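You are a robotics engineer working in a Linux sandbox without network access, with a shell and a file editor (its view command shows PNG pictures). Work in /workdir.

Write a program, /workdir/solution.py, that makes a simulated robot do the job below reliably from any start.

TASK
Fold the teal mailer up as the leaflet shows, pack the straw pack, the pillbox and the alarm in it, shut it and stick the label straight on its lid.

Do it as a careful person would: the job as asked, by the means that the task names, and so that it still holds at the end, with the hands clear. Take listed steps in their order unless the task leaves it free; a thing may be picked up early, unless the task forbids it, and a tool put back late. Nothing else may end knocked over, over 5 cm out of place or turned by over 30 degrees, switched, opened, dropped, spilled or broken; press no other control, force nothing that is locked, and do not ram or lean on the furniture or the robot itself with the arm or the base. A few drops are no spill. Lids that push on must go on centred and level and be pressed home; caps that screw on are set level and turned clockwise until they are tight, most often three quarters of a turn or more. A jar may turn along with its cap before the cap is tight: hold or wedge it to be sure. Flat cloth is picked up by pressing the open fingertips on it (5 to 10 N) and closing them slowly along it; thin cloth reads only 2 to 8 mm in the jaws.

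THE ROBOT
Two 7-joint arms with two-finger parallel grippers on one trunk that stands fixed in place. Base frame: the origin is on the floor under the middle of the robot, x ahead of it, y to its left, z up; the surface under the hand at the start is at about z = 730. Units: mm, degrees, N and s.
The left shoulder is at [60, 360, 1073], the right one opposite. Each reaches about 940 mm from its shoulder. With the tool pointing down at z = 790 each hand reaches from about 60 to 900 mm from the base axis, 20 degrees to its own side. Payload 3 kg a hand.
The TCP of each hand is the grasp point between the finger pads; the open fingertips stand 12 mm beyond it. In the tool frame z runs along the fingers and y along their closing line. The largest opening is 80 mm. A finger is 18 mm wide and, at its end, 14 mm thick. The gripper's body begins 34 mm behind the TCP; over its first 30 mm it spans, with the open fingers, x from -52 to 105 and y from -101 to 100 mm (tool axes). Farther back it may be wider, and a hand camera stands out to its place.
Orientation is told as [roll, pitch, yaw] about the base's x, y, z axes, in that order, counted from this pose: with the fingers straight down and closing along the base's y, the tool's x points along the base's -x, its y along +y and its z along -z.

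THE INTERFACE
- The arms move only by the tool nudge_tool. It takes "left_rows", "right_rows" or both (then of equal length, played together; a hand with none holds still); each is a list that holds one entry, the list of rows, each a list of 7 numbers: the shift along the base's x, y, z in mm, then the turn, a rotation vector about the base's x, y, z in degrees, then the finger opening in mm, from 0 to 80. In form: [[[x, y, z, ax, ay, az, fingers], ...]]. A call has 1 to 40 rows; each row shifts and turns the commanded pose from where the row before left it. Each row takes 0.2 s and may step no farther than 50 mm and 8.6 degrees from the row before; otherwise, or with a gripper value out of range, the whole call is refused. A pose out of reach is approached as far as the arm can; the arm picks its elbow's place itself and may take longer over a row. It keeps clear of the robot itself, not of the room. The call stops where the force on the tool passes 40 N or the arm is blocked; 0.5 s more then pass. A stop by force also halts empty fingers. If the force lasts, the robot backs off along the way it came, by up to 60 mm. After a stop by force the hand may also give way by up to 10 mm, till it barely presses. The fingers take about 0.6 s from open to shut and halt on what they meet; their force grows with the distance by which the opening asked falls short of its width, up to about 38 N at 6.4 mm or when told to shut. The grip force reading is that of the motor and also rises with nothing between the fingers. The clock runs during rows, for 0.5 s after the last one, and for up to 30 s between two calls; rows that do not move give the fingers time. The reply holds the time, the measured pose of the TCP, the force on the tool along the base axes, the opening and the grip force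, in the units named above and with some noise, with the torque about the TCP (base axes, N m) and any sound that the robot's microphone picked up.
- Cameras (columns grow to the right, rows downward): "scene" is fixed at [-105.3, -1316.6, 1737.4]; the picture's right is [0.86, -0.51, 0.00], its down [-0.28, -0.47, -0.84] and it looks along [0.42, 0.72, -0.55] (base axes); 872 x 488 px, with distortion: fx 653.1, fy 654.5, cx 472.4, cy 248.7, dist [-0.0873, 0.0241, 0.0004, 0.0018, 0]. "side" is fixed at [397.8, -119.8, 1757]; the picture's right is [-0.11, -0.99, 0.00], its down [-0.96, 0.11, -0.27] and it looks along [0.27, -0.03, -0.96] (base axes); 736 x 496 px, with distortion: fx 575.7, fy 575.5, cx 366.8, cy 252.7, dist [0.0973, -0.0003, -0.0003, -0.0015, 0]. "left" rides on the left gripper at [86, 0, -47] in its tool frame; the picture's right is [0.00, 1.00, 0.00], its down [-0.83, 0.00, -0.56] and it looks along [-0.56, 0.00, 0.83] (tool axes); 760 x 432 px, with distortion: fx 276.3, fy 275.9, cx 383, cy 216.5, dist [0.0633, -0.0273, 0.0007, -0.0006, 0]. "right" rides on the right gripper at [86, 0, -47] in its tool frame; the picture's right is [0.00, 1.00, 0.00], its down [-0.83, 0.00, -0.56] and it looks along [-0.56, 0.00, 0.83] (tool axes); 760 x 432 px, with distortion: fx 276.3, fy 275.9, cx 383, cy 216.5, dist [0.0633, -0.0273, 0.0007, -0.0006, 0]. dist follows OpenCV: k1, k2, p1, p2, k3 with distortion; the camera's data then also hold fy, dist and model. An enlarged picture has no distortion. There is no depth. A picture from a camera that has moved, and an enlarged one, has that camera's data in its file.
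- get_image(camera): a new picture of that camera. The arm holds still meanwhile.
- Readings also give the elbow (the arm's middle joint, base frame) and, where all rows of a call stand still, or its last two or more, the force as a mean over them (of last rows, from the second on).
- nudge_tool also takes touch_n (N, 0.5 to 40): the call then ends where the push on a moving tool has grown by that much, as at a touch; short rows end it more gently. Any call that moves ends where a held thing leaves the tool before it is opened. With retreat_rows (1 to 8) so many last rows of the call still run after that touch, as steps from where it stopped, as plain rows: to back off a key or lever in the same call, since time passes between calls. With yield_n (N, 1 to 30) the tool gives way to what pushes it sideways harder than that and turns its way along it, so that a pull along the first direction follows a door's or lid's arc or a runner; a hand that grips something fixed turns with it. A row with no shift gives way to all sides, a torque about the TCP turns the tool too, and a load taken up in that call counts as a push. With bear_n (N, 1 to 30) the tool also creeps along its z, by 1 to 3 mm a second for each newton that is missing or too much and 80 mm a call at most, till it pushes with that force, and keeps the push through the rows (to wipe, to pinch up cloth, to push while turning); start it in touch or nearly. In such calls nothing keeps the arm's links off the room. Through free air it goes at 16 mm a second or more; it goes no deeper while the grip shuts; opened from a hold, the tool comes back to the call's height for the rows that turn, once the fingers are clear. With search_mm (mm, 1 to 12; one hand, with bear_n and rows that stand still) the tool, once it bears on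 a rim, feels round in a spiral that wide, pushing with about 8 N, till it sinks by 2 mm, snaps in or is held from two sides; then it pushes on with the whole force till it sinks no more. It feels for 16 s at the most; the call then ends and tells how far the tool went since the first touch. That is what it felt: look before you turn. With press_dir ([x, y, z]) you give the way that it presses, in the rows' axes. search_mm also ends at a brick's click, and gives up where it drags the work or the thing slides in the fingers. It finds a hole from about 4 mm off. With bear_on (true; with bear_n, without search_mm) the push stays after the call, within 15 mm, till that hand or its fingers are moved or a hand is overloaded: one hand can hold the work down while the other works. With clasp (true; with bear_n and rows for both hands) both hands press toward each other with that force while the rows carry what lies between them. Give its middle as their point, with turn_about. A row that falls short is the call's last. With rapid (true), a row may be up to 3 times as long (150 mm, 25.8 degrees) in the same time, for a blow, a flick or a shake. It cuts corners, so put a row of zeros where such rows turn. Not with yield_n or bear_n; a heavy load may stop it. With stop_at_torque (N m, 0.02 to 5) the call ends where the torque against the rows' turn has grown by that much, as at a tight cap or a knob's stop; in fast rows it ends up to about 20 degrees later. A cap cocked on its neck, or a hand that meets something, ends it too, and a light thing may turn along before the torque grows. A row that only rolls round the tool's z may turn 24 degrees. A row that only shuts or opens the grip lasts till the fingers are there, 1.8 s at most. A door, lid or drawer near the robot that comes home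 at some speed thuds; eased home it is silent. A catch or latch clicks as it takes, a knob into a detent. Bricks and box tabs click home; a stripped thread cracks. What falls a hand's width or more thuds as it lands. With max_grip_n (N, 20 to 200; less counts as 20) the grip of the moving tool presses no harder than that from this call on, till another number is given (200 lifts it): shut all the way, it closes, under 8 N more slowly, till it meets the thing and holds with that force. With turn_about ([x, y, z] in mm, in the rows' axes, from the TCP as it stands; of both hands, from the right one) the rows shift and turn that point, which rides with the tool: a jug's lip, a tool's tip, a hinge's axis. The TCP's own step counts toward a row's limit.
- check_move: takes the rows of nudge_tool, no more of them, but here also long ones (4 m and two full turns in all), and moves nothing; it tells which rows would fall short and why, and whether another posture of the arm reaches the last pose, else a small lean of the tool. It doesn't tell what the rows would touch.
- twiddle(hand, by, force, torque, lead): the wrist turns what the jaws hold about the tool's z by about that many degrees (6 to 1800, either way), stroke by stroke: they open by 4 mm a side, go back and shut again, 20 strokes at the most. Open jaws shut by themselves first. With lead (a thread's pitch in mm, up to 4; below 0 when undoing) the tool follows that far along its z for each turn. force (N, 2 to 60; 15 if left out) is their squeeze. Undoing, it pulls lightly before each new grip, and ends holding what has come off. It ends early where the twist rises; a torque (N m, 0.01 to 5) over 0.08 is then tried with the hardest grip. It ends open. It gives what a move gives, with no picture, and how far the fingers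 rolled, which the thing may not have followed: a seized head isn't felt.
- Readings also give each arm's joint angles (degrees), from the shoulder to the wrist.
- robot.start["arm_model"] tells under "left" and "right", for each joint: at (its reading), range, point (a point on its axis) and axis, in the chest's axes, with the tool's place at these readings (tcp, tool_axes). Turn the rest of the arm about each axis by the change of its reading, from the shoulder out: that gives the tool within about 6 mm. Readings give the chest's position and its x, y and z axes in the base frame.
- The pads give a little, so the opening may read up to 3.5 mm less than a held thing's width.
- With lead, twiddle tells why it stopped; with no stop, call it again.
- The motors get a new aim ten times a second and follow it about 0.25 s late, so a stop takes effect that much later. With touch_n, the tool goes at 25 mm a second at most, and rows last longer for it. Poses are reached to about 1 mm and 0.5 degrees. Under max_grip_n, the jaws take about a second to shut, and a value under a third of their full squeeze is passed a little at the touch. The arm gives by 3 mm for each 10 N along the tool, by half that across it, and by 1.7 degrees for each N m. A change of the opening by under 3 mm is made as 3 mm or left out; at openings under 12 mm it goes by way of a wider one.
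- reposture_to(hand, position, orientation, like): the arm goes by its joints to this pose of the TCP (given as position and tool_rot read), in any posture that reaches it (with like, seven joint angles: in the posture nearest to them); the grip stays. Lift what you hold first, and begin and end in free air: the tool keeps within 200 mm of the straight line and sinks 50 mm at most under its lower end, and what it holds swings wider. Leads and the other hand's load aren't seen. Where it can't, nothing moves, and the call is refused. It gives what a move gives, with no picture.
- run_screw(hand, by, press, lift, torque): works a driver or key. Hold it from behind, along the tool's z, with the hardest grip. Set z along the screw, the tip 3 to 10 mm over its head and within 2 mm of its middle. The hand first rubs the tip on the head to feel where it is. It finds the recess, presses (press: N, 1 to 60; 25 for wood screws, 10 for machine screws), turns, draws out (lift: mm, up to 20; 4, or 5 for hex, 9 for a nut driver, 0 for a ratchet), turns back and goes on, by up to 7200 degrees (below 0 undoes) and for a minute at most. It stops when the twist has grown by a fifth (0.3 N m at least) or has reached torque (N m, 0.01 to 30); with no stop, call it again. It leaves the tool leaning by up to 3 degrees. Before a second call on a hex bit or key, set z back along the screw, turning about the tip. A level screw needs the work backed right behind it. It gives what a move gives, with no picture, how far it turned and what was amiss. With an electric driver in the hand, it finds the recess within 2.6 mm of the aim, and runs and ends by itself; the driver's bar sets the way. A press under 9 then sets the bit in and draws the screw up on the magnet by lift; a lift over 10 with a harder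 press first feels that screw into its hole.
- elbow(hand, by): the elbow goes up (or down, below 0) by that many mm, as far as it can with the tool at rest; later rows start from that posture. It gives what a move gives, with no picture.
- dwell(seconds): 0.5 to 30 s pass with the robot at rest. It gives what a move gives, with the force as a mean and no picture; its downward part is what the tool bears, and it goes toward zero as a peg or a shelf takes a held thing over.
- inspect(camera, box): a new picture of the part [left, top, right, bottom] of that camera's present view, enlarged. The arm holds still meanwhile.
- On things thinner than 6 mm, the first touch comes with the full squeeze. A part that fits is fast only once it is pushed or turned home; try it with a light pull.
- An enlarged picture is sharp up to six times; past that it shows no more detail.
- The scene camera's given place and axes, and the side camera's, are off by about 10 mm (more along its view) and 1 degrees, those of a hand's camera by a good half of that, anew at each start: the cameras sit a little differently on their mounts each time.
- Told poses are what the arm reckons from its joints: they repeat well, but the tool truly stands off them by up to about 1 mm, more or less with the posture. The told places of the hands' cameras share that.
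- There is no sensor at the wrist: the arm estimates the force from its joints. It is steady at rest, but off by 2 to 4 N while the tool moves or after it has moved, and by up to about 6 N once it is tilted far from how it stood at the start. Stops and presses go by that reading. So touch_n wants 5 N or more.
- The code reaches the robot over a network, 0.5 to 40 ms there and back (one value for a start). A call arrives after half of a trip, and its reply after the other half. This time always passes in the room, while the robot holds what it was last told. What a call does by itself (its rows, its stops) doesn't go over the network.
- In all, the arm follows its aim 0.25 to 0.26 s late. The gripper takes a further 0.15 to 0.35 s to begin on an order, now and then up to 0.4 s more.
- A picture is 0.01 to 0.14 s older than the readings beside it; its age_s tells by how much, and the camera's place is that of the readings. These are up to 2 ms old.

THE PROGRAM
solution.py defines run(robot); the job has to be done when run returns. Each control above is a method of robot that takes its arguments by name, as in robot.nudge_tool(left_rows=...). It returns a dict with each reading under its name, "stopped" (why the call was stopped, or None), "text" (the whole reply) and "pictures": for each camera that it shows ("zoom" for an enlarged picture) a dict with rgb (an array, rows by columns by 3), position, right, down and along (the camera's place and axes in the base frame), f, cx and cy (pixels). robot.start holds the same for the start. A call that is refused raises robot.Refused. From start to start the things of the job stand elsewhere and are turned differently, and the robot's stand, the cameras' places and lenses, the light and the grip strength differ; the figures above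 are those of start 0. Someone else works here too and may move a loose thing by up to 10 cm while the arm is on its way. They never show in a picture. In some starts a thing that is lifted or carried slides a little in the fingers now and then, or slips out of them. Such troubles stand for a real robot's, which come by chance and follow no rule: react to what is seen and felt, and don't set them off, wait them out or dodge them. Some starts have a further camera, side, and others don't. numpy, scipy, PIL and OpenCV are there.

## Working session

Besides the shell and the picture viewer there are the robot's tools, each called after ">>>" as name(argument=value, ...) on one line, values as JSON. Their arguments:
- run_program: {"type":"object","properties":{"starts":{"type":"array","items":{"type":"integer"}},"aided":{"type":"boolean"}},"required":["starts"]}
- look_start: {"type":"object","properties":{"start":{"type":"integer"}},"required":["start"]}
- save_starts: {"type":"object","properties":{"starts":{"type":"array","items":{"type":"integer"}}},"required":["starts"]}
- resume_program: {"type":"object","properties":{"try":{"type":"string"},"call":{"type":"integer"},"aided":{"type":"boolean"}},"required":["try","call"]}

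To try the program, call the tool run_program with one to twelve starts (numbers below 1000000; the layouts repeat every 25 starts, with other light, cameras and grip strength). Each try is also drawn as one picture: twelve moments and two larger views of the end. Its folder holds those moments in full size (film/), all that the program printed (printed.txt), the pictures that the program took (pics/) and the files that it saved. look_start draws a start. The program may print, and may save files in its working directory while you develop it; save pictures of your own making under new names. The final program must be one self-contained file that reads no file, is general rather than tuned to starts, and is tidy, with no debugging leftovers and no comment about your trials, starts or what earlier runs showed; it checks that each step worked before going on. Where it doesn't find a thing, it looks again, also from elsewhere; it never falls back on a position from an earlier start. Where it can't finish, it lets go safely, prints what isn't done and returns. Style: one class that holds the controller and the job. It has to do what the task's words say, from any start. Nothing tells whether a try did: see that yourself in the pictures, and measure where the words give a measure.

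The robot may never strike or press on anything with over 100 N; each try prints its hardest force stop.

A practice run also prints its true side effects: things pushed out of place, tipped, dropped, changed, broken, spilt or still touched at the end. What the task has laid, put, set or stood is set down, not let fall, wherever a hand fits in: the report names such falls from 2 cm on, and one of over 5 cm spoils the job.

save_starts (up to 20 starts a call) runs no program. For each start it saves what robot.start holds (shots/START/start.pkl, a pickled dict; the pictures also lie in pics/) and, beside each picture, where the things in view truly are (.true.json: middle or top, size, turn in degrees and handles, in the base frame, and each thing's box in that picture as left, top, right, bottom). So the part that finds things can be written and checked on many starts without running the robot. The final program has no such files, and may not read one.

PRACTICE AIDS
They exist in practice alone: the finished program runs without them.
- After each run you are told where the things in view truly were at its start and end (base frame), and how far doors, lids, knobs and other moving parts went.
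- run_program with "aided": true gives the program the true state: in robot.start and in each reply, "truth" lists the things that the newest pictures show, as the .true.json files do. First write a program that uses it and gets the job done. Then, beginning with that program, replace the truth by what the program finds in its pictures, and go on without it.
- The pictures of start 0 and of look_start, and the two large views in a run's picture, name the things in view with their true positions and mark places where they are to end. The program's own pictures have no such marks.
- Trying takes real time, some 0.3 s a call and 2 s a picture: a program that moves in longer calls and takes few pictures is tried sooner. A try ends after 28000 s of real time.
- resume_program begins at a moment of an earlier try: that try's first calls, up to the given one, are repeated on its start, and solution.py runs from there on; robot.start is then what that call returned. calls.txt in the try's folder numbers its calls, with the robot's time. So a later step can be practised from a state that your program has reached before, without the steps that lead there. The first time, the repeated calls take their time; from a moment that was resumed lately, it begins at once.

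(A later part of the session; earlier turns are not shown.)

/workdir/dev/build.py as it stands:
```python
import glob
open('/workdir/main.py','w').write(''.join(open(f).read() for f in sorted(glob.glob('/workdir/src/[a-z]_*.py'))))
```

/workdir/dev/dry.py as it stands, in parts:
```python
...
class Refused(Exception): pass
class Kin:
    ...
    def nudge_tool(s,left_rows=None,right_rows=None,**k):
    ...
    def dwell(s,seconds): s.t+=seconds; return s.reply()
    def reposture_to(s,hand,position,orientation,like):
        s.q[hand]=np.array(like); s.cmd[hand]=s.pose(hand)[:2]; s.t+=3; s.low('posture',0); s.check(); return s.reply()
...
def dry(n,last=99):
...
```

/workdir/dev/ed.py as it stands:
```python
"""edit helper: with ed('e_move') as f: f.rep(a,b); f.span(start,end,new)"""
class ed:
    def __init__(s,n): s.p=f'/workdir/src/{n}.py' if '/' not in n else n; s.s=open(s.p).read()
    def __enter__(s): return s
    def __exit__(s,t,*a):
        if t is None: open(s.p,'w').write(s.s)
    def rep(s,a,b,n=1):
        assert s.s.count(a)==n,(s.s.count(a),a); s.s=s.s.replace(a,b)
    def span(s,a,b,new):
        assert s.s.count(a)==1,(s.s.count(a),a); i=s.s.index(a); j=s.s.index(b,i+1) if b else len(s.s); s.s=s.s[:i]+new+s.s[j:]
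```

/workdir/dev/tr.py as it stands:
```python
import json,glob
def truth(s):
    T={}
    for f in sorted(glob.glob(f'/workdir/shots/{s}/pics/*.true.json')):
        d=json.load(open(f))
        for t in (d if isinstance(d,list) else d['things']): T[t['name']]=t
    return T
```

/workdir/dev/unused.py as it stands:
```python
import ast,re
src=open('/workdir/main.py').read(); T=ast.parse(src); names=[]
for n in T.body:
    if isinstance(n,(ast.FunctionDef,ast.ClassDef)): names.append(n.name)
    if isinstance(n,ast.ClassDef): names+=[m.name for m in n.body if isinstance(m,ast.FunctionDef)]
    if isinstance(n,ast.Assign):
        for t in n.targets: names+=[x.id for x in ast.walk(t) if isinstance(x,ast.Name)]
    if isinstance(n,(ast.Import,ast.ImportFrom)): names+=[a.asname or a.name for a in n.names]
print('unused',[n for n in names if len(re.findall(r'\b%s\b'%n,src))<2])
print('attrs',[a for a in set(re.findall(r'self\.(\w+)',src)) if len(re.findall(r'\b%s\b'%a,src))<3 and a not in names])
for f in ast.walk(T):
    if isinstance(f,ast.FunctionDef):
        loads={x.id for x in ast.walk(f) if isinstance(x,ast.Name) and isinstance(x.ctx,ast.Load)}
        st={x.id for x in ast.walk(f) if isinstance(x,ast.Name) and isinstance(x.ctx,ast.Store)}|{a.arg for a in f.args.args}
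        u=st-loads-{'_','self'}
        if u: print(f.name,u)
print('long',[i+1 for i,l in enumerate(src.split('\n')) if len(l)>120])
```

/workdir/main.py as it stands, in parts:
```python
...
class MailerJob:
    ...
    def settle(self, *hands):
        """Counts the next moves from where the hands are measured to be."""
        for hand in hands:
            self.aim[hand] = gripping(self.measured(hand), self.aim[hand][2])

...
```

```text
truly, at the end (base frame, mm): teal mailer middle [499.0, 58.0, 731.0], turned -89.0 degrees; straw pack middle [504.0, 57.0, 741.0], turned 92.0 degrees; teal mailer inside top [503.0, 58.0, 733.0], turned -89.0 degrees; pillbox middle [504.0, 57.0, 757.0], turned -88.0 degrees; alarm middle [501.0, 58.0, 772.0], turned 90.0 degrees; label middle [502.0, 38.0, 794.0], turned -87.0 degrees; teal mailer left wall top middle [496.0, 148.0, 794.0], turned to 90.6 degrees (shut 90.0, open 0.0); teal mailer right wall top middle [501.0, -32.0, 794.0], turned to 93.6 degrees (shut 90.0, open 0.0); teal mailer left lid wing middle [498.0, 138.0, 769.0], turned to 94.8 degrees (shut 90.0, open 0.0); teal mailer right lid wing middle [502.0, -23.0, 769.0], turned to 93.3 degrees (shut 90.0, open 0.0); teal mailer left outer wall middle [496.0, 151.0, 763.0], turned to 89.6 degrees (shut 90.0, open 0.0); teal mailer right outer wall middle [501.0, -36.0, 763.0], turned to 89.6 degrees (shut 90.0, open 0.0); teal mailer left inner wall middle [497.0, 144.0, 764.0], turned to 88.7 degrees (shut 90.0, open 0.0); teal mailer right inner wall middle [501.0, -28.0, 763.0], turned to 85.7 degrees (shut 90.0, open 0.0); teal mailer right front ear middle [472.0, -33.0, 762.0], turned to 89.4 degrees (shut 90.0, open 0.0); teal mailer left back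 ear middle [525.0, 149.0, 761.0], turned to 89.5 degrees (shut 90.0, open 0.0)
truly, parts that move: teal mailer right lid wing turns from 90 (shut) to 0 (open) degrees: 0 at the start, -1.4 to 158.1 on the way, 93.3 at the end; teal mailer right back ear turns from 90 (shut) to 0 (open) degrees: 0 at the start, -9.7 to 149.7 on the way, 89.5 at the end; teal mailer right wall top turns from 90 (shut) to 0 (open) degrees: -0 at the start, -0 to 93.9 on the way, 93.6 at the end; teal mailer right outer wall turns from 90 (shut) to 0 (open) degrees: -0 at the start, -0.1 to 90.4 on the way, 89.6 at the end; teal mailer right inner wall turns from 90 (shut) to 0 (open) degrees: -0 at the start, -0 to 118.6 on the way, 85.7 at the end; teal mailer lid turns from 90 (shut) to 0 (open) degrees: -0 at the start, -100.3 to 91.5 on the way, 91.5 at the end; teal mailer back wall turns from 90 (shut) to 0 (open) degrees: -0 at the start, -0 to 146.1 on the way, 91.1 at the end; teal mailer tuck flap turns from 90 (shut) to 0 (open) degrees: -0 at the start, -0.6 to 117.5 on the way, 88.1 at the end
The mailer is folded, packed, shut and labelled.

start 509: the program ran to its end; ended at 1272 s after 604 calls; force stops 0; side effects: none; picture: runs/094_start509/film.png
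truly, at the start (base frame, mm): teal mailer middle [492.0, -24.0, 731.0], turned -67.0 degrees; straw pack middle [633.0, 275.0, 738.0], turned 94.0 degrees; teal mailer inside top [496.0, -22.0, 733.0], turned -67.0 degrees; pillbox middle [470.0, 439.0, 738.0], turned -133.0 degrees; alarm middle [411.0, 276.0, 737.0], turned 27.0 degrees; label middle [570.0, -351.0, 805.0], turned -102.0 degrees; leaflet middle [857.0, -49.0, 863.0], turned -105.0 degrees; teal mailer right back ear middle [611.0, -95.0, 731.0], turned to 0.0 degrees (shut 90.0, open 0.0); teal mailer right lid wing middle [684.0, -56.0, 731.0], turned to 0.0 degrees (shut 90.0, open 0.0); teal mailer right wall top middle [555.0, -171.0, 731.0], turned to -0.0 degrees (shut 90.0, open 0.0); teal mailer right inner wall middle [568.0, -202.0, 731.0], turned to -0.0 degrees (shut 90.0, open 0.0); teal mailer right outer wall middle [541.0, -139.0, 731.0], turned to -0.0 degrees (shut 90.0, open 0.0); teal mailer lid middle [643.0, 41.0, 731.0], turned to -0.0 degrees (shut 90.0, open 0.0); teal mailer back wall middle [569.0, 9.0, 731.0], turned to -0.0 degrees (shut 90.0, open 0.0); label feeder middle [612.0, -360.0, 767.0], turned -102.0 degrees; teal mailer tuck flap middle [715.0, 71.0, 731.0], turned to -0.0 degrees (shut 90.0, open 0.0)
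truly, at the end (base frame, mm): teal mailer middle [476.0, -3.0, 731.0], turned -90.0 degrees; straw pack middle [479.0, -2.0, 741.0], turned 89.0 degrees; teal mailer inside top [480.0, -3.0, 733.0], turned -90.0 degrees; pillbox middle [480.0, -3.0, 757.0], turned -89.0 degrees; alarm middle [477.0, 0.0, 772.0], turned 90.0 degrees; label middle [479.0, -21.0, 794.0], turned -91.0 degrees; teal mailer right wall top middle [476.0, -93.0, 794.0], turned to 93.3 degrees (shut 90.0, open 0.0); teal mailer left wall top middle [475.0, 87.0, 794.0], turned to 90.8 degrees (shut 90.0, open 0.0); teal mailer right lid wing middle [478.0, -83.0, 769.0], turned to 94.0 degrees (shut 90.0, open 0.0); teal mailer right outer wall middle [476.0, -96.0, 763.0], turned to 89.6 degrees (shut 90.0, open 0.0); teal mailer left lid wing middle [477.0, 79.0, 769.0], turned to 90.6 degrees (shut 90.0, open 0.0); teal mailer left outer wall middle [475.0, 91.0, 763.0], turned to 89.6 degrees (shut 90.0, open 0.0); teal mailer right inner wall middle [476.0, -89.0, 763.0], turned to 86.1 degrees (shut 90.0, open 0.0); teal mailer right front ear middle [447.0, -93.0, 762.0], turned to 89.4 degrees (shut 90.0, open 0.0); teal mailer left inner wall middle [475.0, 84.0, 764.0], turned to 88.5 degrees (shut 90.0, open 0.0); teal mailer right back ear middle [504.0, -93.0, 761.0], turned to 89.5 degrees (shut 90.0, open 0.0)
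truly, parts that move: teal mailer right back ear turns from 90 (shut) to 0 (open) degrees: 0 at the start, -9.9 to 150.5 on the way, 89.5 at the end; teal mailer right lid wing turns from 90 (shut) to 0 (open) degrees: 0 at the start, -1.4 to 159 on the way, 94 at the end; teal mailer right wall top turns from 90 (shut) to 0 (open) degrees: -0 at the start, -0 to 94.5 on the way, 93.3 at the end; teal mailer right inner wall turns from 90 (shut) to 0 (open) degrees: -0 at the start, -0 to 116.9 on the way, 86.1 at the end; teal mailer right outer wall turns from 90 (shut) to 0 (open) degrees: -0 at the start, -0.1 to 90.4 on the way, 89.6 at the end; teal mailer lid turns from 90 (shut) to 0 (open) degrees: -0 at the start, -101.1 to 91.5 on the way, 91.5 at the end; teal mailer back wall turns from 90 (shut) to 0 (open) degrees: -0 at the start, -0 to 146.1 on the way, 91.1 at the end; teal mailer tuck flap turns from 90 (shut) to 0 (open) degrees: -0 at the start, -1 to 118.2 on the way, 88.1 at the end
The mailer is folded, packed, shut and labelled.

start 511: the program ran to its end; ended at 1192 s after 577 calls; force stops 0; side effects: none; picture: runs/094_start511/film.png
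truly, at the start (base frame, mm): teal mailer middle [584.0, -30.0, 731.0], turned -89.0 degrees; straw pack middle [722.0, 229.0, 738.0], turned 163.0 degrees; teal mailer inside top [588.0, -30.0, 733.0], turned -89.0 degrees; pillbox middle [552.0, 312.0, 738.0], turned 36.0 degrees; alarm middle [846.0, 254.0, 737.0], turned -127.0 degrees; label middle [789.0, -319.0, 805.0], turned -95.0 degrees; teal mailer right inner wall middle [588.0, -224.0, 731.0], turned to -0.0 degrees (shut 90.0, open 0.0); teal mailer right wall top middle [587.0, -190.0, 731.0], turned to -0.0 degrees (shut 90.0, open 0.0); teal mailer right outer wall middle [587.0, -155.0, 731.0], turned to -0.0 degrees (shut 90.0, open 0.0); teal mailer right back ear middle [668.0, -141.0, 731.0], turned to 0.0 degrees (shut 90.0, open 0.0); teal mailer right front ear middle [505.0, -144.0, 731.0], turned to -0.0 degrees (shut 90.0, open 0.0); teal mailer right lid wing middle [751.0, -132.0, 731.0], turned to 0.0 degrees (shut 90.0, open 0.0); label feeder middle [832.0, -323.0, 767.0], turned -95.0 degrees; teal mailer back wall middle [667.0, -28.0, 731.0], turned to -0.0 degrees (shut 90.0, open 0.0); teal mailer front wall middle [502.0, -31.0, 731.0], turned to 0.0 degrees (shut 90.0, open 0.0); teal mailer lid middle [749.0, -27.0, 731.0], turned to -0.0 degrees (shut 90.0, open 0.0)
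truly, at the end (base frame, mm): teal mailer middle [500.0, 56.0, 731.0], turned -89.0 degrees; straw pack middle [506.0, 57.0, 741.0], turned 91.0 degrees; teal mailer inside top [504.0, 57.0, 733.0], turned -89.0 degrees; pillbox middle [504.0, 58.0, 757.0], turned 91.0 degrees; alarm middle [503.0, 59.0, 772.0], turned -90.0 degrees; label middle [501.0, 35.0, 794.0], turned -89.0 degrees; teal mailer right wall top middle [502.0, -34.0, 794.0], turned to 93.4 degrees (shut 90.0, open 0.0); teal mailer left wall top middle [498.0, 147.0, 794.0], turned to 91.3 degrees (shut 90.0, open 0.0); teal mailer right lid wing middle [504.0, -24.0, 769.0], turned to 94.5 degrees (shut 90.0, open 0.0); teal mailer left lid wing middle [500.0, 137.0, 769.0], turned to 93.7 degrees (shut 90.0, open 0.0); teal mailer right outer wall middle [502.0, -37.0, 763.0], turned to 89.6 degrees (shut 90.0, open 0.0); teal mailer left outer wall middle [498.0, 150.0, 763.0], turned to 89.6 degrees (shut 90.0, open 0.0); teal mailer right inner wall middle [502.0, -30.0, 763.0], turned to 86.0 degrees (shut 90.0, open 0.0); teal mailer left inner wall middle [499.0, 143.0, 764.0], turned to 88.1 degrees (shut 90.0, open 0.0); teal mailer right front ear middle [473.0, -34.0, 762.0], turned to 89.4 degrees (shut 90.0, open 0.0); teal mailer left front ear middle [469.0, 146.0, 762.0], turned to 89.4 degrees (shut 90.0, open 0.0)
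truly, parts that move: teal mailer right inner wall turns from 90 (shut) to 0 (open) degrees: -0 at the start, -0 to 118.4 on the way, 86 at the end; teal mailer right wall top turns from 90 (shut) to 0 (open) degrees: -0 at the start, -0 to 93.8 on the way, 93.4 at the end; teal mailer right outer wall turns from 90 (shut) to 0 (open) degrees: -0 at the start, -0.1 to 90.4 on the way, 89.6 at the end; teal mailer right back ear turns from 90 (shut) to 0 (open) degrees: 0 at the start, -10 to 152.8 on the way, 89.5 at the end; teal mailer right front ear turns from 90 (shut) to 0 (open) degrees: -0 at the start, -21.3 to 153.3 on the way, 89.4 at the end; teal mailer right lid wing turns from 90 (shut) to 0 (open) degrees: 0 at the start, -1.4 to 159.6 on the way, 94.5 at the end; teal mailer back wall turns from 90 (shut) to 0 (open) degrees: -0 at the start, -0 to 146.2 on the way, 91.1 at the end; teal mailer front wall turns from 90 (shut) to 0 (open) degrees: 0 at the start, 0 to 144.1 on the way, 89.4 at the end
The mailer is folded, packed, shut and labelled.

start 512: the program ran to its end; ended at 1278 s after 622 calls; force stops 0; side effects: none; picture: runs/094_start512/film.png
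truly, at the start (base frame, mm): teal mailer middle [661.0, -107.0, 731.0], turned 47.0 degrees; straw pack middle [502.0, 226.0, 738.0], turned 155.0 degrees; teal mailer inside top [658.0, -104.0, 733.0], turned 47.0 degrees; pillbox middle [757.0, 207.0, 738.0], turned 23.0 degrees; alarm middle [618.0, 281.0, 737.0], turned 10.0 degrees; label middle [573.0, -445.0, 805.0], turned -95.0 degrees; teal mailer left wall top middle [552.0, -224.0, 731.0], turned to -0.0 degrees (shut 90.0, open 0.0); teal mailer left outer wall middle [575.0, -198.0, 731.0], turned to -0.0 degrees (shut 90.0, open 0.0); teal mailer left inner wall middle [529.0, -248.0, 731.0], turned to -0.0 degrees (shut 90.0, open 0.0); teal mailer right lid wing middle [612.0, 82.0, 731.0], turned to 0.0 degrees (shut 90.0, open 0.0); teal mailer left back ear middle [524.0, -133.0, 731.0], turned to 0.0 degrees (shut 90.0, open 0.0); teal mailer left front ear middle [644.0, -245.0, 731.0], turned to -0.0 degrees (shut 90.0, open 0.0); teal mailer tuck flap middle [484.0, 58.0, 731.0], turned to -0.0 degrees (shut 90.0, open 0.0); teal mailer lid middle [541.0, 5.0, 731.0], turned to -0.0 degrees (shut 90.0, open 0.0); teal mailer left lid wing middle [469.0, -71.0, 731.0], turned to 0.0 degrees (shut 90.0, open 0.0); teal mailer back wall middle [600.0, -50.0, 731.0], turned to -0.0 degrees (shut 90.0, open 0.0)
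truly, at the end (base frame, mm): teal mailer middle [477.0, 0.0, 731.0], turned -89.0 degrees; straw pack middle [481.0, 1.0, 741.0], turned 90.0 degrees; teal mailer inside top [481.0, 0.0, 733.0], turned -89.0 degrees; pillbox middle [482.0, 1.0, 757.0], turned 90.0 degrees; alarm middle [479.0, 4.0, 772.0], turned 91.0 degrees; label middle [481.0, -21.0, 794.0], turned -90.0 degrees; teal mailer right wall top middle [478.0, -90.0, 794.0], turned to 93.9 degrees (shut 90.0, open 0.0); teal mailer left wall top middle [476.0, 91.0, 795.0], turned to 90.4 degrees (shut 90.0, open 0.0); teal mailer right lid wing middle [480.0, -80.0, 769.0], turned to 94.0 degrees (shut 90.0, open 0.0); teal mailer left lid wing middle [478.0, 81.0, 769.0], turned to 93.8 degrees (shut 90.0, open 0.0); teal mailer right outer wall middle [478.0, -93.0, 763.0], turned to 89.6 degrees (shut 90.0, open 0.0); teal mailer left outer wall middle [476.0, 94.0, 763.0], turned to 89.6 degrees (shut 90.0, open 0.0); teal mailer left inner wall middle [476.0, 87.0, 764.0], turned to 89.0 degrees (shut 90.0, open 0.0); teal mailer right inner wall middle [478.0, -86.0, 763.0], turned to 85.5 degrees (shut 90.0, open 0.0); teal mailer right front ear middle [449.0, -90.0, 762.0], turned to 89.4 degrees (shut 90.0, open 0.0); teal mailer left front ear middle [447.0, 90.0, 762.0], turned to 89.4 degrees (shut 90.0, open 0.0)
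truly, parts that move: teal mailer left wall top turns from 90 (shut) to 0 (open) degrees: -0 at the start, -0 to 97.8 on the way, 90.4 at the end; teal mailer left outer wall turns from 90 (shut) to 0 (open) degrees: -0 at the start, -0.4 to 90.4 on the way, 89.6 at the end; teal mailer left inner wall turns from 90 (shut) to 0 (open) degrees: -0 at the start, -0 to 108.6 on the way, 89 at the end; teal mailer right lid wing turns from 90 (shut) to 0 (open) degrees: 0 at the start, -1.4 to 157.8 on the way, 94 at the end; teal mailer left back ear turns from 90 (shut) to 0 (open) degrees: 0 at the start, -24.9 to 149.8 on the way, 89.5 at the end; teal mailer left front ear turns from 90 (shut) to 0 (open) degrees: -0 at the start, -20 to 154.6 on the way, 89.4 at the end; teal mailer tuck flap turns from 90 (shut) to 0 (open) degrees: -0 at the start, -1 to 117.5 on the way, 88.1 at the end; teal mailer lid turns from 90 (shut) to 0 (open) degrees: -0 at the start, -100.9 to 91.5 on the way, 91.5 at the end
The mailer is folded, packed, shut and labelled.

start 513: the program ran to its end; ended at 1312 s after 615 calls; force stops 1, the hardest at 40 N; side effects: none; picture: runs/094_start513/film.png
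truly, at the start (base frame, mm): teal mailer middle [496.0, 11.0, 731.0], turned -124.0 degrees; straw pack middle [755.0, 403.0, 738.0], turned 114.0 degrees; teal mailer inside top [499.0, 9.0, 733.0], turned -124.0 degrees; pillbox middle [619.0, 270.0, 738.0], turned -148.0 degrees; alarm middle [588.0, 453.0, 737.0], turned -144.0 degrees; label middle [709.0, -368.0, 805.0], turned -95.0 degrees; teal mailer right lid wing middle [573.0, -168.0, 731.0], turned to 0.0 degrees (shut 90.0, open 0.0); teal mailer right back ear middle [500.0, -128.0, 731.0], turned to 0.0 degrees (shut 90.0, open 0.0); teal mailer lid middle [632.0, -82.0, 731.0], turned to -0.0 degrees (shut 90.0, open 0.0); teal mailer right outer wall middle [426.0, -92.0, 731.0], turned to -0.0 degrees (shut 90.0, open 0.0); teal mailer back wall middle [565.0, -36.0, 731.0], turned to -0.0 degrees (shut 90.0, open 0.0); teal mailer right wall top middle [406.0, -121.0, 731.0], turned to -0.0 degrees (shut 90.0, open 0.0); teal mailer right inner wall middle [387.0, -149.0, 731.0], turned to -0.0 degrees (shut 90.0, open 0.0); teal mailer tuck flap middle [696.0, -125.0, 731.0], turned to -0.0 degrees (shut 90.0, open 0.0); teal mailer left front ear middle [492.0, 150.0, 731.0], turned to -0.0 degrees (shut 90.0, open 0.0); teal mailer left inner wall middle [605.0, 171.0, 731.0], turned to -0.0 degrees (shut 90.0, open 0.0)
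truly, at the end (base frame, mm): teal mailer middle [478.0, -2.0, 731.0], turned -90.0 degrees; straw pack middle [482.0, -2.0, 741.0], turned 90.0 degrees; teal mailer inside top [482.0, -2.0, 733.0], turned -90.0 degrees; pillbox middle [483.0, -3.0, 757.0], turned -91.0 degrees; alarm middle [480.0, -2.0, 772.0], turned -90.0 degrees; label middle [478.0, -23.0, 794.0], turned -90.0 degrees; teal mailer left wall top middle [478.0, 88.0, 794.0], turned to 90.7 degrees (shut 90.0, open 0.0); teal mailer right wall top middle [477.0, -93.0, 794.0], turned to 93.4 degrees (shut 90.0, open 0.0); teal mailer left lid wing middle [480.0, 77.0, 769.0], turned to 95.7 degrees (shut 90.0, open 0.0); teal mailer right lid wing middle [479.0, -83.0, 769.0], turned to 94.3 degrees (shut 90.0, open 0.0); teal mailer left outer wall middle [478.0, 91.0, 763.0], turned to 89.6 degrees (shut 90.0, open 0.0); teal mailer right outer wall middle [477.0, -96.0, 763.0], turned to 89.6 degrees (shut 90.0, open 0.0); teal mailer left inner wall middle [478.0, 84.0, 764.0], turned to 88.7 degrees (shut 90.0, open 0.0); teal mailer right inner wall middle [478.0, -89.0, 763.0], turned to 86.0 degrees (shut 90.0, open 0.0); teal mailer left front ear middle [449.0, 88.0, 762.0], turned to 89.4 degrees (shut 90.0, open 0.0); teal mailer left back ear middle [506.0, 88.0, 761.0], turned to 89.5 degrees (shut 90.0, open 0.0)
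truly, parts that move: teal mailer right lid wing turns from 90 (shut) to 0 (open) degrees: 0 at the start, 0 to 158.6 on the way, 94.3 at the end; teal mailer right back ear turns from 90 (shut) to 0 (open) degrees: 0 at the start, -8.5 to 150.7 on the way, 89.5 at the end; teal mailer lid turns from 90 (shut) to 0 (open) degrees: -0 at the start, -100.4 to 91.5 on the way, 91.5 at the end; teal mailer right outer wall turns from 90 (shut) to 0 (open) degrees: -0 at the start, -1.1 to 90.4 on the way, 89.6 at the end; teal mailer back wall turns from 90 (shut) to 0 (open) degrees: -0 at the start, -0 to 145.4 on the way, 91.1 at the end; teal mailer right wall top turns from 90 (shut) to 0 (open) degrees: -0 at the start, -0 to 93.9 on the way, 93.4 at the end; teal mailer right inner wall turns from 90 (shut) to 0 (open) degrees: -0 at the start, -0 to 116.3 on the way, 86 at the end; teal mailer tuck flap turns from 90 (shut) to 0 (open) degrees: -0 at the start, -0.3 to 118.1 on the way, 88.1 at the end
The mailer is folded, packed, shut and labelled.

start 517: the program ran to its end; ended at 1250 s after 599 calls; force stops 0; side effects: none; picture: runs/094_start517/film.png
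truly, at the start (base frame, mm): teal mailer middle [469.0, -168.0, 731.0], turned -135.0 degrees; straw pack middle [446.0, 132.0, 738.0], turned -14.0 degrees; teal mailer inside top [472.0, -171.0, 733.0], turned -135.0 degrees; pillbox middle [647.0, 236.0, 738.0], turned 92.0 degrees; alarm middle [611.0, 102.0, 737.0], turned 12.0 degrees; label middle [529.0, -496.0, 805.0], turned -121.0 degrees; teal mailer lid middle [586.0, -283.0, 731.0], turned to -0.0 degrees (shut 90.0, open 0.0); teal mailer back wall middle [529.0, -226.0, 731.0], turned to -0.0 degrees (shut 90.0, open 0.0); teal mailer right lid wing middle [513.0, -358.0, 731.0], turned to 0.0 degrees (shut 90.0, open 0.0); teal mailer right back ear middle [448.0, -305.0, 731.0], turned to 0.0 degrees (shut 90.0, open 0.0); teal mailer tuck flap middle [642.0, -338.0, 731.0], turned to -0.0 degrees (shut 90.0, open 0.0); teal mailer left lid wing middle [660.0, -208.0, 731.0], turned to 0.0 degrees (shut 90.0, open 0.0); teal mailer right outer wall middle [382.0, -257.0, 731.0], turned to -0.0 degrees (shut 90.0, open 0.0); teal mailer left back ear middle [606.0, -145.0, 731.0], turned to 0.0 degrees (shut 90.0, open 0.0); teal mailer right wall top middle [357.0, -282.0, 731.0], turned to -0.0 degrees (shut 90.0, open 0.0); label feeder middle [566.0, -518.0, 767.0], turned -121.0 degrees
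truly, at the end (base frame, mm): teal mailer middle [477.0, -1.0, 731.0], turned -89.0 degrees; straw pack middle [482.0, 1.0, 741.0], turned 91.0 degrees; teal mailer inside top [481.0, -1.0, 733.0], turned -89.0 degrees; pillbox middle [482.0, 0.0, 757.0], turned 92.0 degrees; alarm middle [480.0, 2.0, 772.0], turned 90.0 degrees; label middle [482.0, -21.0, 794.0], turned -88.0 degrees; teal mailer lid middle [478.0, -1.0, 792.0], turned to 91.5 degrees (shut 90.0, open 0.0); teal mailer back wall middle [528.0, 0.0, 763.0], turned to 91.0 degrees (shut 90.0, open 0.0); teal mailer right wall top middle [479.0, -91.0, 794.0], turned to 93.8 degrees (shut 90.0, open 0.0); teal mailer right lid wing middle [480.0, -81.0, 769.0], turned to 94.1 degrees (shut 90.0, open 0.0); teal mailer right inner wall middle [479.0, -87.0, 763.0], turned to 85.5 degrees (shut 90.0, open 0.0); teal mailer right back ear middle [507.0, -91.0, 761.0], turned to 89.5 degrees (shut 90.0, open 0.0); teal mailer right outer wall middle [479.0, -94.0, 763.0], turned to 89.6 degrees (shut 90.0, open 0.0); teal mailer tuck flap middle [428.0, -2.0, 762.0], turned to 88.1 degrees (shut 90.0, open 0.0); teal mailer front wall middle [425.0, -2.0, 763.0], turned to 89.4 degrees (shut 90.0, open 0.0); teal mailer right front ear middle [450.0, -91.0, 762.0], turned to 89.5 degrees (shut 90.0, open 0.0)
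truly, parts that move: teal mailer lid turns from 90 (shut) to 0 (open) degrees: -0 at the start, -100.6 to 91.5 on the way, 91.5 at the end; teal mailer back wall turns from 90 (shut) to 0 (open) degrees: -0 at the start, -0 to 146.1 on the way, 91 at the end; teal mailer right lid wing turns from 90 (shut) to 0 (open) degrees: 0 at the start, -1.4 to 158.2 on the way, 94.1 at the end; teal mailer right back ear turns from 90 (shut) to 0 (open) degrees: 0 at the start, -9.8 to 150.7 on the way, 89.5 at the end; teal mailer tuck flap turns from 90 (shut) to 0 (open) degrees: -0 at the start, -1 to 118 on the way, 88.1 at the end; teal mailer left lid wing turns from 90 (shut) to 0 (open) degrees: 0 at the start, -1.2 to 159.9 on the way, 93 at the end; teal mailer right outer wall turns from 90 (shut) to 0 (open) degrees: -0 at the start, -0.3 to 90.4 on the way, 89.6 at the end; teal mailer left back ear turns from 90 (shut) to 0 (open) degrees: 0 at the start, -22.9 to 147.6 on the way, 89.5 at the end
Interrupted: the item slipped out of the fingers
Gave up (the controller broke the call off; the robot may have moved). Not done: smooth the label down.

start 518: the program ran to its end; ended at 1177 s after 566 calls; force stops 0; side effects: none; picture: runs/094_start518/film.png
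truly, at the start (base frame, mm): teal mailer middle [597.0, -168.0, 731.0], turned -60.0 degrees; straw pack middle [801.0, 202.0, 738.0], turned -72.0 degrees; teal mailer inside top [601.0, -166.0, 733.0], turned -60.0 degrees; pillbox middle [700.0, 149.0, 738.0], turned 67.0 degrees; alarm middle [449.0, 157.0, 737.0], turned 142.0 degrees; label middle [767.0, -469.0, 805.0], turned -101.0 degrees; teal mailer front wall middle [526.0, -209.0, 731.0], turned to 0.0 degrees (shut 90.0, open 0.0); teal mailer right front ear middle [583.0, -306.0, 731.0], turned to -0.0 degrees (shut 90.0, open 0.0); teal mailer left front ear middle [471.0, -111.0, 731.0], turned to -0.0 degrees (shut 90.0, open 0.0); teal mailer right outer wall middle [659.0, -276.0, 731.0], turned to -0.0 degrees (shut 90.0, open 0.0); teal mailer right wall top middle [677.0, -307.0, 731.0], turned to -0.0 degrees (shut 90.0, open 0.0); teal mailer left lid wing middle [688.0, 5.0, 731.0], turned to 0.0 degrees (shut 90.0, open 0.0); teal mailer left outer wall middle [535.0, -59.0, 731.0], turned to -0.0 degrees (shut 90.0, open 0.0); teal mailer left inner wall middle [501.0, 0.0, 731.0], turned to -0.0 degrees (shut 90.0, open 0.0); teal mailer left back ear middle [612.0, -30.0, 731.0], turned to 0.0 degrees (shut 90.0, open 0.0); teal mailer right inner wall middle [694.0, -336.0, 731.0], turned to -0.0 degrees (shut 90.0, open 0.0)
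truly, at the end (base frame, mm): teal mailer middle [475.0, -1.0, 731.0], turned -89.0 degrees; straw pack middle [479.0, 0.0, 741.0], turned -89.0 degrees; teal mailer inside top [479.0, -1.0, 733.0], turned -89.0 degrees; pillbox middle [478.0, 0.0, 757.0], turned 92.0 degrees; alarm middle [478.0, 1.0, 772.0], turned 91.0 degrees; label middle [477.0, -19.0, 794.0], turned -89.0 degrees; teal mailer right wall top middle [478.0, -91.0, 794.0], turned to 94.1 degrees (shut 90.0, open 0.0); teal mailer left wall top middle [473.0, 90.0, 794.0], turned to 91.1 degrees (shut 90.0, open 0.0); teal mailer right lid wing middle [479.0, -81.0, 769.0], turned to 94.4 degrees (shut 90.0, open 0.0); teal mailer left lid wing middle [475.0, 80.0, 769.0], turned to 94.4 degrees (shut 90.0, open 0.0); teal mailer right outer wall middle [478.0, -94.0, 763.0], turned to 89.6 degrees (shut 90.0, open 0.0); teal mailer left outer wall middle [473.0, 93.0, 763.0], turned to 89.6 degrees (shut 90.0, open 0.0); teal mailer right inner wall middle [477.0, -87.0, 763.0], turned to 85.3 degrees (shut 90.0, open 0.0); teal mailer left inner wall middle [473.0, 86.0, 764.0], turned to 88.2 degrees (shut 90.0, open 0.0); teal mailer right front ear middle [448.0, -91.0, 762.0], turned to 89.4 degrees (shut 90.0, open 0.0); teal mailer left front ear middle [444.0, 89.0, 762.0], turned to 89.4 degrees (shut 90.0, open 0.0)
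truly, parts that move: teal mailer front wall turns from 90 (shut) to 0 (open) degrees: 0 at the start, -0.1 to 143.7 on the way, 89.3 at the end; teal mailer right front ear turns from 90 (shut) to 0 (open) degrees: -0 at the start, -20.1 to 153.4 on the way, 89.4 at the end; teal mailer left front ear turns from 90 (shut) to 0 (open) degrees: -0 at the start, -20.1 to 158.1 on the way, 89.4 at the end; teal mailer right outer wall turns from 90 (shut) to 0 (open) degrees: -0 at the start, -0.1 to 90.4 on the way, 89.6 at the end; teal mailer right wall top turns from 90 (shut) to 0 (open) degrees: -0 at the start, -0 to 94.3 on the way, 94.1 at the end; teal mailer left lid wing turns from 90 (shut) to 0 (open) degrees: 0 at the start, -1.9 to 158.9 on the way, 94.4 at the end; teal mailer left outer wall turns from 90 (shut) to 0 (open) degrees: -0 at the start, -0.1 to 90.4 on the way, 89.6 at the end; teal mailer left inner wall turns from 90 (shut) to 0 (open) degrees: -0 at the start, -0 to 105 on the way, 88.2 at the end
The mailer is folded, packed, shut and labelled.
```

```bash
cd /workdir; tail -22 runs/094_start517/calls.txt | cut -c1-260; grep -l "broke the call" runs/*/calls.txt runs/*/printed.txt runs/*/log.txt 2>/dev/null; grep -n -i "stop" runs/094_start513/calls.txt | cut -c1-260; grep -c . runs/094_start424/printed.txt
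```

```text
577 1201.6 s reposture_to
578 1203.5 s nudge_tool
579 1205.4 s nudge_tool
580 1208.1 s nudge_tool
581 1209.4 s nudge_tool
582 1215.7 s nudge_tool
583 1222.3 s nudge_tool
584 1222.3 s get_image
585 1223.2 s nudge_tool
586 1226.9 s nudge_tool
587 1228.3 s nudge_tool
588 1230.4 s nudge_tool
589 1232.2 s nudge_tool
590 1233.9 s nudge_tool
591 1237.6 s nudge_tool
592 1239.0 s nudge_tool
593 1240.3 s nudge_tool
594 1241.6 s nudge_tool
595 1244.7 s nudge_tool
596 1244.7 s get_image
597 1244.9 s get_image
598 1249.9 s nudge_tool
runs/094_start517/printed.txt
1
```

View /workdir/runs/094_start517/film.png

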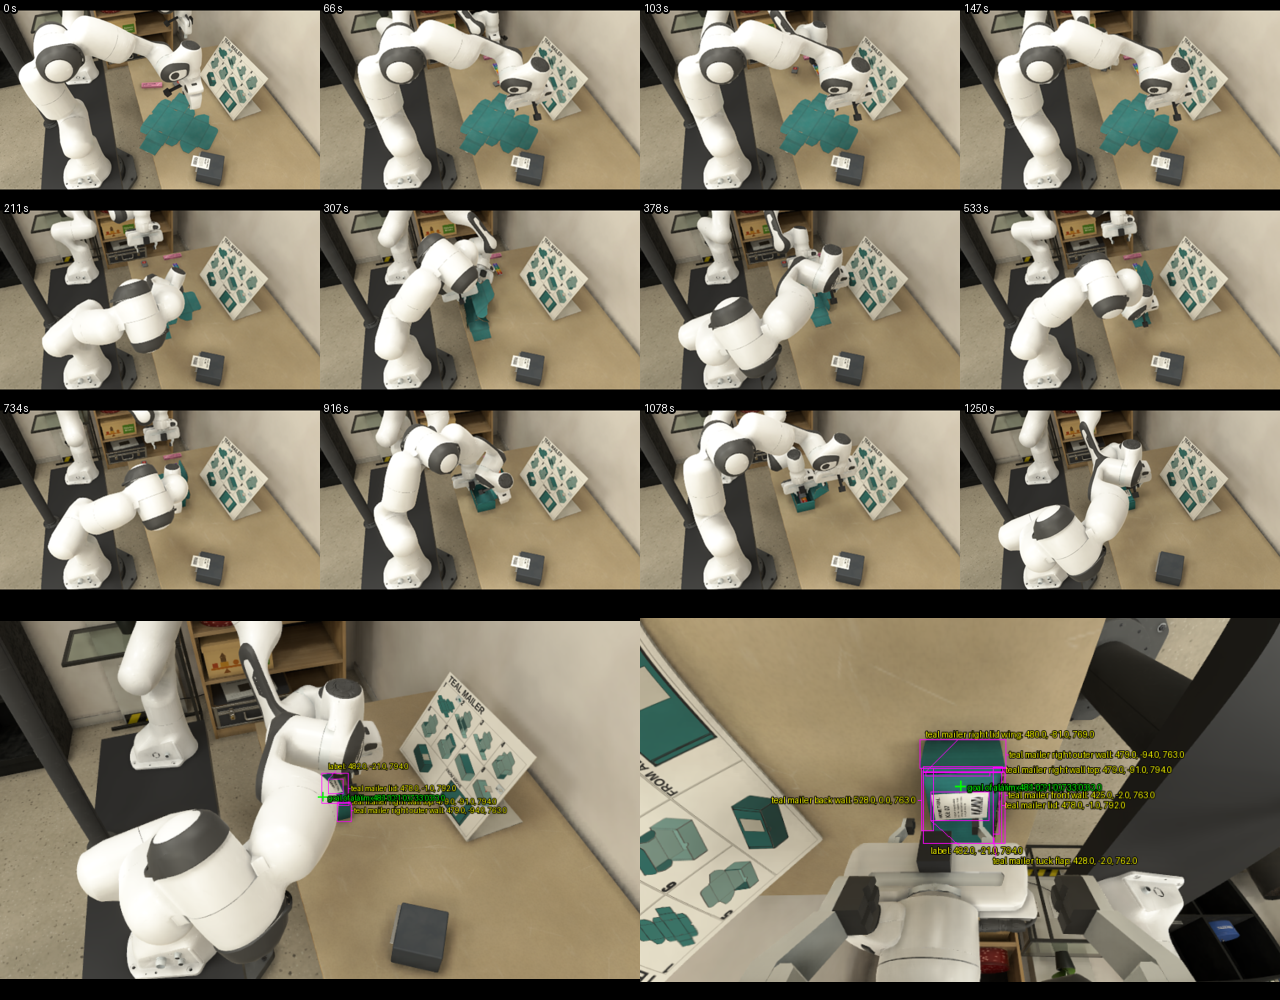

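```bash
cd /workdir/dev; export OMP_NUM_THREADS=1 OPENBLAS_NUM_THREADS=1; grep -n "self.robot\." ../main.py | cut -c1-170; ls ../runs/094_start517/ ../runs/094_start517/pics | head -20; ls -la --time-style=full-iso ../runs/094_start5*/printed.txt ../runs/094_start517/calls.txt | awk '{print $7,$9}'; ls -la --time-style=full-iso ../runs/094_start517/pics | awk '{print $7,$9}' | grep png | tail -8
```

```text
1069:        self.reading = self.robot.nudge_tool(**{f'{hand}_rows': [rows[hand]] for hand in rows}, **options)
1116:        self.reading = self.robot.dwell(seconds=seconds)
1175:            self.reading = self.robot.reposture_to(hand=hand, position=goal[0].tolist(),
1177:        except self.robot.Refused:
1353:        shot = self.robot.get_image(camera=hand)['pictures'][hand]
2327:            except (RuntimeError, ValueError, self.robot.Refused) as trouble:
2341:        except (RuntimeError, self.robot.Refused) as trouble:
../runs/094_start517/:
calls.txt
film
film.png
pics
printed.txt
solution.py

../runs/094_start517/pics:
000_left.json
000_left.png
000_right.json
000_right.png
000_scene.json
000_scene.png
000_side.json
000_side.png
003_left.json
003_left.png
004_right.json
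01:31:51.608698339 ../runs/094_start501/printed.txt
01:30:33.948701827 ../runs/094_start503/printed.txt
01:32:13.788697343 ../runs/094_start505/printed.txt
01:31:39.224698895 ../runs/094_start507/printed.txt
01:30:54.432700907 ../runs/094_start508/printed.txt
01:32:25.668696810 ../runs/094_start509/printed.txt
01:30:49.340701136 ../runs/094_start511/printed.txt
01:33:25.452694125 ../runs/094_start512/printed.txt
01:34:25.892691411 ../runs/094_start513/printed.txt
00:00:00.000000000 ../runs/094_start517/calls.txt
01:53:39.452639605 ../runs/094_start517/printed.txt
01:30:06.340703067 ../runs/094_start518/printed.txt
00:00:00.000000000 594_left.png
00:00:00.000000000 595_right.png
00:00:00.000000000 627_left.png
00:00:00.000000000 628_right.png
00:00:00.000000000 631_right.png
00:00:00.000000000 639_left.png
00:00:00.000000000 651_left.png
00:00:00.000000000 652_right.png
```

```bash
cd /workdir/dev; export OMP_NUM_THREADS=1 OPENBLAS_NUM_THREADS=1; cat > e96.py <<'E'
from ed import ed
with ed('e_move') as f:
    f.rep('''    def play(self, steps, **options):''','''    def order(self, control, **arguments):
        """Runs a control and keeps its readings; if it is refused, takes new ones and gives the reason."""
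        try:
            self.reading = control(**arguments)
        except self.robot.Refused as refusal:
            self.reading = self.robot.dwell(seconds=0.5)
            return str(refusal)
        return None

    def play(self, steps, **options):''')
    f.span("        self.reading = self.robot.nudge_tool(","        if reason:\n            self.settle(*rows)","""        refusal = self.order(self.robot.nudge_tool, **{f'{hand}_rows': [rows[hand]] for hand in rows}, **options)
        self.clicked |= 'click' in self.reading['text']
        reason = (refusal or self.reading['stopped']
                  or next((key for key in self.reading if 'out of reach' in key), None))
""")
    f.rep("('near the other arm', 'left the tool')","('near the other arm', 'left the tool', 'broke the call off')")
    f.rep("        self.reading = self.robot.dwell(seconds=seconds)\n","        self.order(self.robot.dwell, seconds=seconds)\n")
    f.span("        try:\n            self.reading = self.robot.reposture_to(","    def swing_elbow","""        refusal = self.order(self.robot.reposture_to, hand=hand, position=goal[0].tolist(),
                             orientation=turned.tolist(), like=posture.tolist())
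        self.settle(hand)
        return not refusal

""")
E
python e96.py && python build.py && python unused.py; cat dry.py | head -90
```

```text
unused ['__init__']
attrs []
long []
"""kinematic dry run: python dry.py layouts..."""
import sys,pickle,time,numpy as np; sys.path.insert(0,'/workdir'); sys.path.insert(0,'/workdir/dev')
if __name__=='__main__' and len(sys.argv)>1 and sys.argv[1]=='b': exec(open('/workdir/dev/build.py').read()); sys.argv.pop(1)
from main import *; import main
from tr import truth
np.set_printoptions(precision=0,suppress=True,linewidth=200)
# edge,left,leaflet
ENV={0:(428,436,(928,-96,-100)),1:(382,586,(920,96,-93)),2:(428,486,(960,-56,-101)),3:(334,584,(848,96,-98)),4:(334,434,(788,-264,-86)),5:(384,638,(860,8,-92)),
6:(284,560,(745,-10,-72)),7:(334,500,(830,-140,-95)),8:(432,560,(900,60,-83)),9:(334,560,(830,20,-102)),10:(432,586,(944,-8,-86)),11:(432,560,(950,100,-88)),12:(384,534,(892,-72,-86)),
13:(334,600,(810,50,-95)),14:(430,486,(920,36,-87)),15:(384,480,(890,-30,-72)),16:(284,634,(788,104,-108)),17:(284,430,(790,-60,-82)),18:(384,480,(895,-90,-90)),19:(334,480,(840,-220,-97)),
20:(334,634,(868,144,-78)),21:(334,560,(860,-40,-100)),22:(430,434,(928,-56,-96)),23:(284,560,(770,-20,-85)),24:(384,400,(885,-140,-86))}
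class Refused(Exception): pass
class Kin:
    Refused=Refused
    def __init__(s,n):
        s.start=pickle.load(open(f'/workdir/shots/{n}/start.pkl','rb')); s.arms={h:arm_model(s.start,h) for h in HANDS}; s.q={h:np.array(s.start[h+'_joint angles'],float) for h in HANDS}
        s.g={h:80. for h in HANDS}; s.t=0; s.cmd={h:s.pose(h)[:2] for h in HANDS}; s.worst={}; s.job=None; s.width=0
    def pose(s,h):
        _,_,t,r=forward(s.arms[h],s.q[h][None]); return t[0],r[0],s.g[h]
    def reply(s):
        r={'stopped':None,'text':'click','t':s.t}
        for h in HANDS:
            t,R,g=s.pose(h); r[h+'_position']=t; r[h+'_tool_rot']=Rotation.from_matrix(R@TOOL_DOWN).as_euler('xyz',degrees=True); r[h+'_gripper_width']=max(g,2.7); r[h+'_joint angles']=s.q[h]; r[h+'_grasp_force']=0
        return r
    def low(s,k,v): s.worst[k]=min(s.worst.get(k,1e9),v)
    def check(s):
        j=s.job; P={h:s.pose(h) for h in HANDS}; B={h:arm_balls(s.arms[h],s.q[h]) for h in HANDS}
        s.low('arms',arm_gap(B['left'],B['right']))
        t,R,_=P['right']; pts=np.vstack([lo+(hi-lo)*GRID for lo,hi in HAND_BOXES[:4]])@R.T+t; s.low('hands',box_gap(HAND_BOXES[:4],[P['left']],pts))
        M=mailer_points(j.place,j.fold)
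        for h in HANDS:
            s.low('room '+h[0],joint_room(s.arms[h],s.q[h])); s.low('reach '+h[0],-overreach(s.arms[h],[P[h]]))
            s.low('fix '+h[0],min(box_gap(HAND_BOXES,[P[h]],j.fixtures),(cdist(B[h][:8],j.fixtures).min(1)-BALL_RADII[:8]).min()))
            s.low('link '+h[0],min((cdist(B[h][:8],M).min(1)-BALL_RADII[:8]).min(),(B[h][:8,2]-TABLE-BALL_RADII[:8]).min()))
            I=[j.item_points(n) for n in j.loose_items() if n!=j.target]
            if I: s.low('item '+h[0],box_gap(HAND_BOXES,[P[h]],np.vstack(I)))
    def nudge_tool(s,left_rows=None,right_rows=None,**k):
        rows={h:r[0] for h,r in(('left',left_rows),('right',right_rows)) if r}; n=len(next(iter(rows.values()))); assert 1<=n<=40,n
        for i in range(n):
            for h in rows:
                r=np.array(rows[h][i]); assert np.linalg.norm(r[:3])<=50 and np.linalg.norm(r[3:6])<=8.6 and 0<=r[6]<=80,r
                t,R=s.cmd[h]; t=t+r[:3]; R=turn(r[3:6])@R; s.cmd[h]=(t,R); s.g[h]=r[6]
                q=follow(s.arms[h],s.q[h][None],[(t,R,0)])[-1]; s.q[h]=step_toward(s.arms[h],q,t,R)[0]
            s.t+=.2
            if i%2==0 or i==n-1: s.check()
        s.t+=.5; return s.reply()
    def dwell(s,seconds): s.t+=seconds; return s.reply()
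    def reposture_to(s,hand,position,orientation,like):
        s.q[hand]=np.array(like); s.cmd[hand]=s.pose(hand)[:2]; s.t+=3; s.low('posture',0); s.check(); return s.reply()
GRID=np.indices((3,5,3)).reshape(3,-1).T/[2,4,2]
LIM={'arms':25,'hands':5,'room':5,'reach':-6,'fix':12,'link':15,'item':4,'posture':-1}
class Dry(MailerJob):
    target=None
    def survey(s):
        T=truth(s.n); P=lambda n:np.array([*T[n]['centre'][:2],T[n]['yaw']],float); s.place=P('teal mailer'); s.things={n:P(n) for n in THINGS}
        s.edge,s.left_edge,s.leaflet=ENV[s.n]; s.fixtures=fixture_points(s.leaflet,s.things["label"])
        s.overview(430); m=placed(s.place,(0,78))
        for over in (pose((130,0,TRAVEL),tool(0),0),pose((160,-30,TRAVEL),tool(45,10,-135),0)): s.move({h:posed((min(m[0],680),m[1],-90),[over],k) for k,h in SIDES.items()})
    def picture(s,h): return None
    def look(s,expected=()):
        s.fold.update(expected); s.bent.update(expected); s.rest(); s.target=None
    def find_thing(s,n,v,about=None): return s.things[n]
    def find_ear(s,ear):
        if 'back' in ear: s.fold['back wall']=68
        return 90
    def find_held(s,*a): return np.zeros(3)
    def holds(s,w): return True
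    def touch_table(s,*h): s.felt={k:0 for k in HANDS}
    def pick_up(s,n):
        s.target=n; r=super().pick_up(n)
        if r[2]>0: s.notes.append('grip %s %d'%(n[:5],r[2]))
        return r
    def set_down(s,n,p,*a): s.notes.append('park %s %s'%(n[:5],p)); super().set_down(n,p,*a)
    def push_blank(s,g): super().push_blank(g); s.notes.append('push %s'%s.place)
    def packed(s,n): s.stack+=16; del s.things[n]; return True
    def label_place(s): return np.zeros(3)
    def attempt(s,action,*a):
        def act():
            try: action()
            except RuntimeError as e: s.notes.append('ERR '+str(e)); raise
        super().attempt(act,*a)
def dry(n,last=99):
    k=Kin(n); j=Dry(k); j.n=n; k.job=j; j.notes=[]; t0=time.time(); out=[]
    for i,(what,f) in enumerate(j.steps()[:last]):
        k.worst={}
        try: f()
        except RuntimeError as e: out.append(f'   {i} FAILED {e} {j.notes}'); break
        bad=['%s %.0f'%(a,v) for a,v in k.worst.items() if v<LIM[a.split()[0]]]
        if bad or j.notes: out.append(f'   {i} {what[:22]}: '+', '.join(bad)+' | '+'; '.join(j.notes))
        j.notes=[]
```

```bash
cd /workdir/dev; export OMP_NUM_THREADS=1 OPENBLAS_NUM_THREADS=1; cat > t_brk.py <<'E'
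import dry as D; from dry import *
rng=np.random.default_rng(int(sys.argv[1])); old=Kin.nudge_tool; N=[0]
def nudge(s,left_rows=None,right_rows=None,**k):
    n=len((left_rows or right_rows)[0])
    if rng.random()<0.04:
        m=rng.integers(1,n+1); old(s,left_rows and [left_rows[0][:m]],right_rows and [right_rows[0][:m]],**k); N[0]+=1
        raise Refused('the controller broke the call off; the robot may have moved')
    return old(s,left_rows,right_rows,**k)
Kin.nudge_tool=nudge
print(dry(int(sys.argv[1]))); print('breaks',N)
E
(timeout 300 python t_brk.py 17 2>&1 | tail -12 | cut -c1-400) & (timeout 300 python t_brk.py 8 2>&1 | tail -12| cut -c1-400); wait
```

```text
8 edge 432 wall [512 -20 -80] tray [527   0 -90] lid [507  60 -90] t 1112 real 38
   1 make room:  | park pillb [692 460 270]
   2 raise the front wall:  | push [512. -20. -80.]
   13 pack the straw pack: fix l 6 | 
   18 stick the label on: fix r -10 | 
<dry.Dry object at 0x7f5bd7d45550>
breaks [13]
17 edge 284 wall [364 -20 -90] tray [520   0 -90] lid [480   0 -90] t 1163 real 43
   1 make room:  | park straw [634 380   0]; park alarm [424 355  90]
   2 raise the front wall: reach l -18 | push [364. -20. -90.]
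   18 stick the label on: reach r -14, fix r -10 | 
<dry.Dry object at 0x7f274c745550>
breaks [21]
```

```bash
cd /workdir; ls pics start0/pics | head -30; ls dev/*leaf* /tmp/*leaf* 2>/dev/null; grep -rl "zoom" runs/00[1-9]*/calls.txt 2>/dev/null | head; ls runs/00[1-5]*/pics | grep zoom | head
```

```text
pics:
lay.png
t.png

start0/pics:
000_left.json
000_left.png
000_right.json
000_right.png
000_scene.json
000_scene.png
000_side.json
000_side.png
dev/t_leaf.py
003_zoom.json
003_zoom.png
004_zoom.json
004_zoom.png
005_zoom.json
005_zoom.png
006_zoom.json
006_zoom.png
002_zoom.json
002_zoom.png
```

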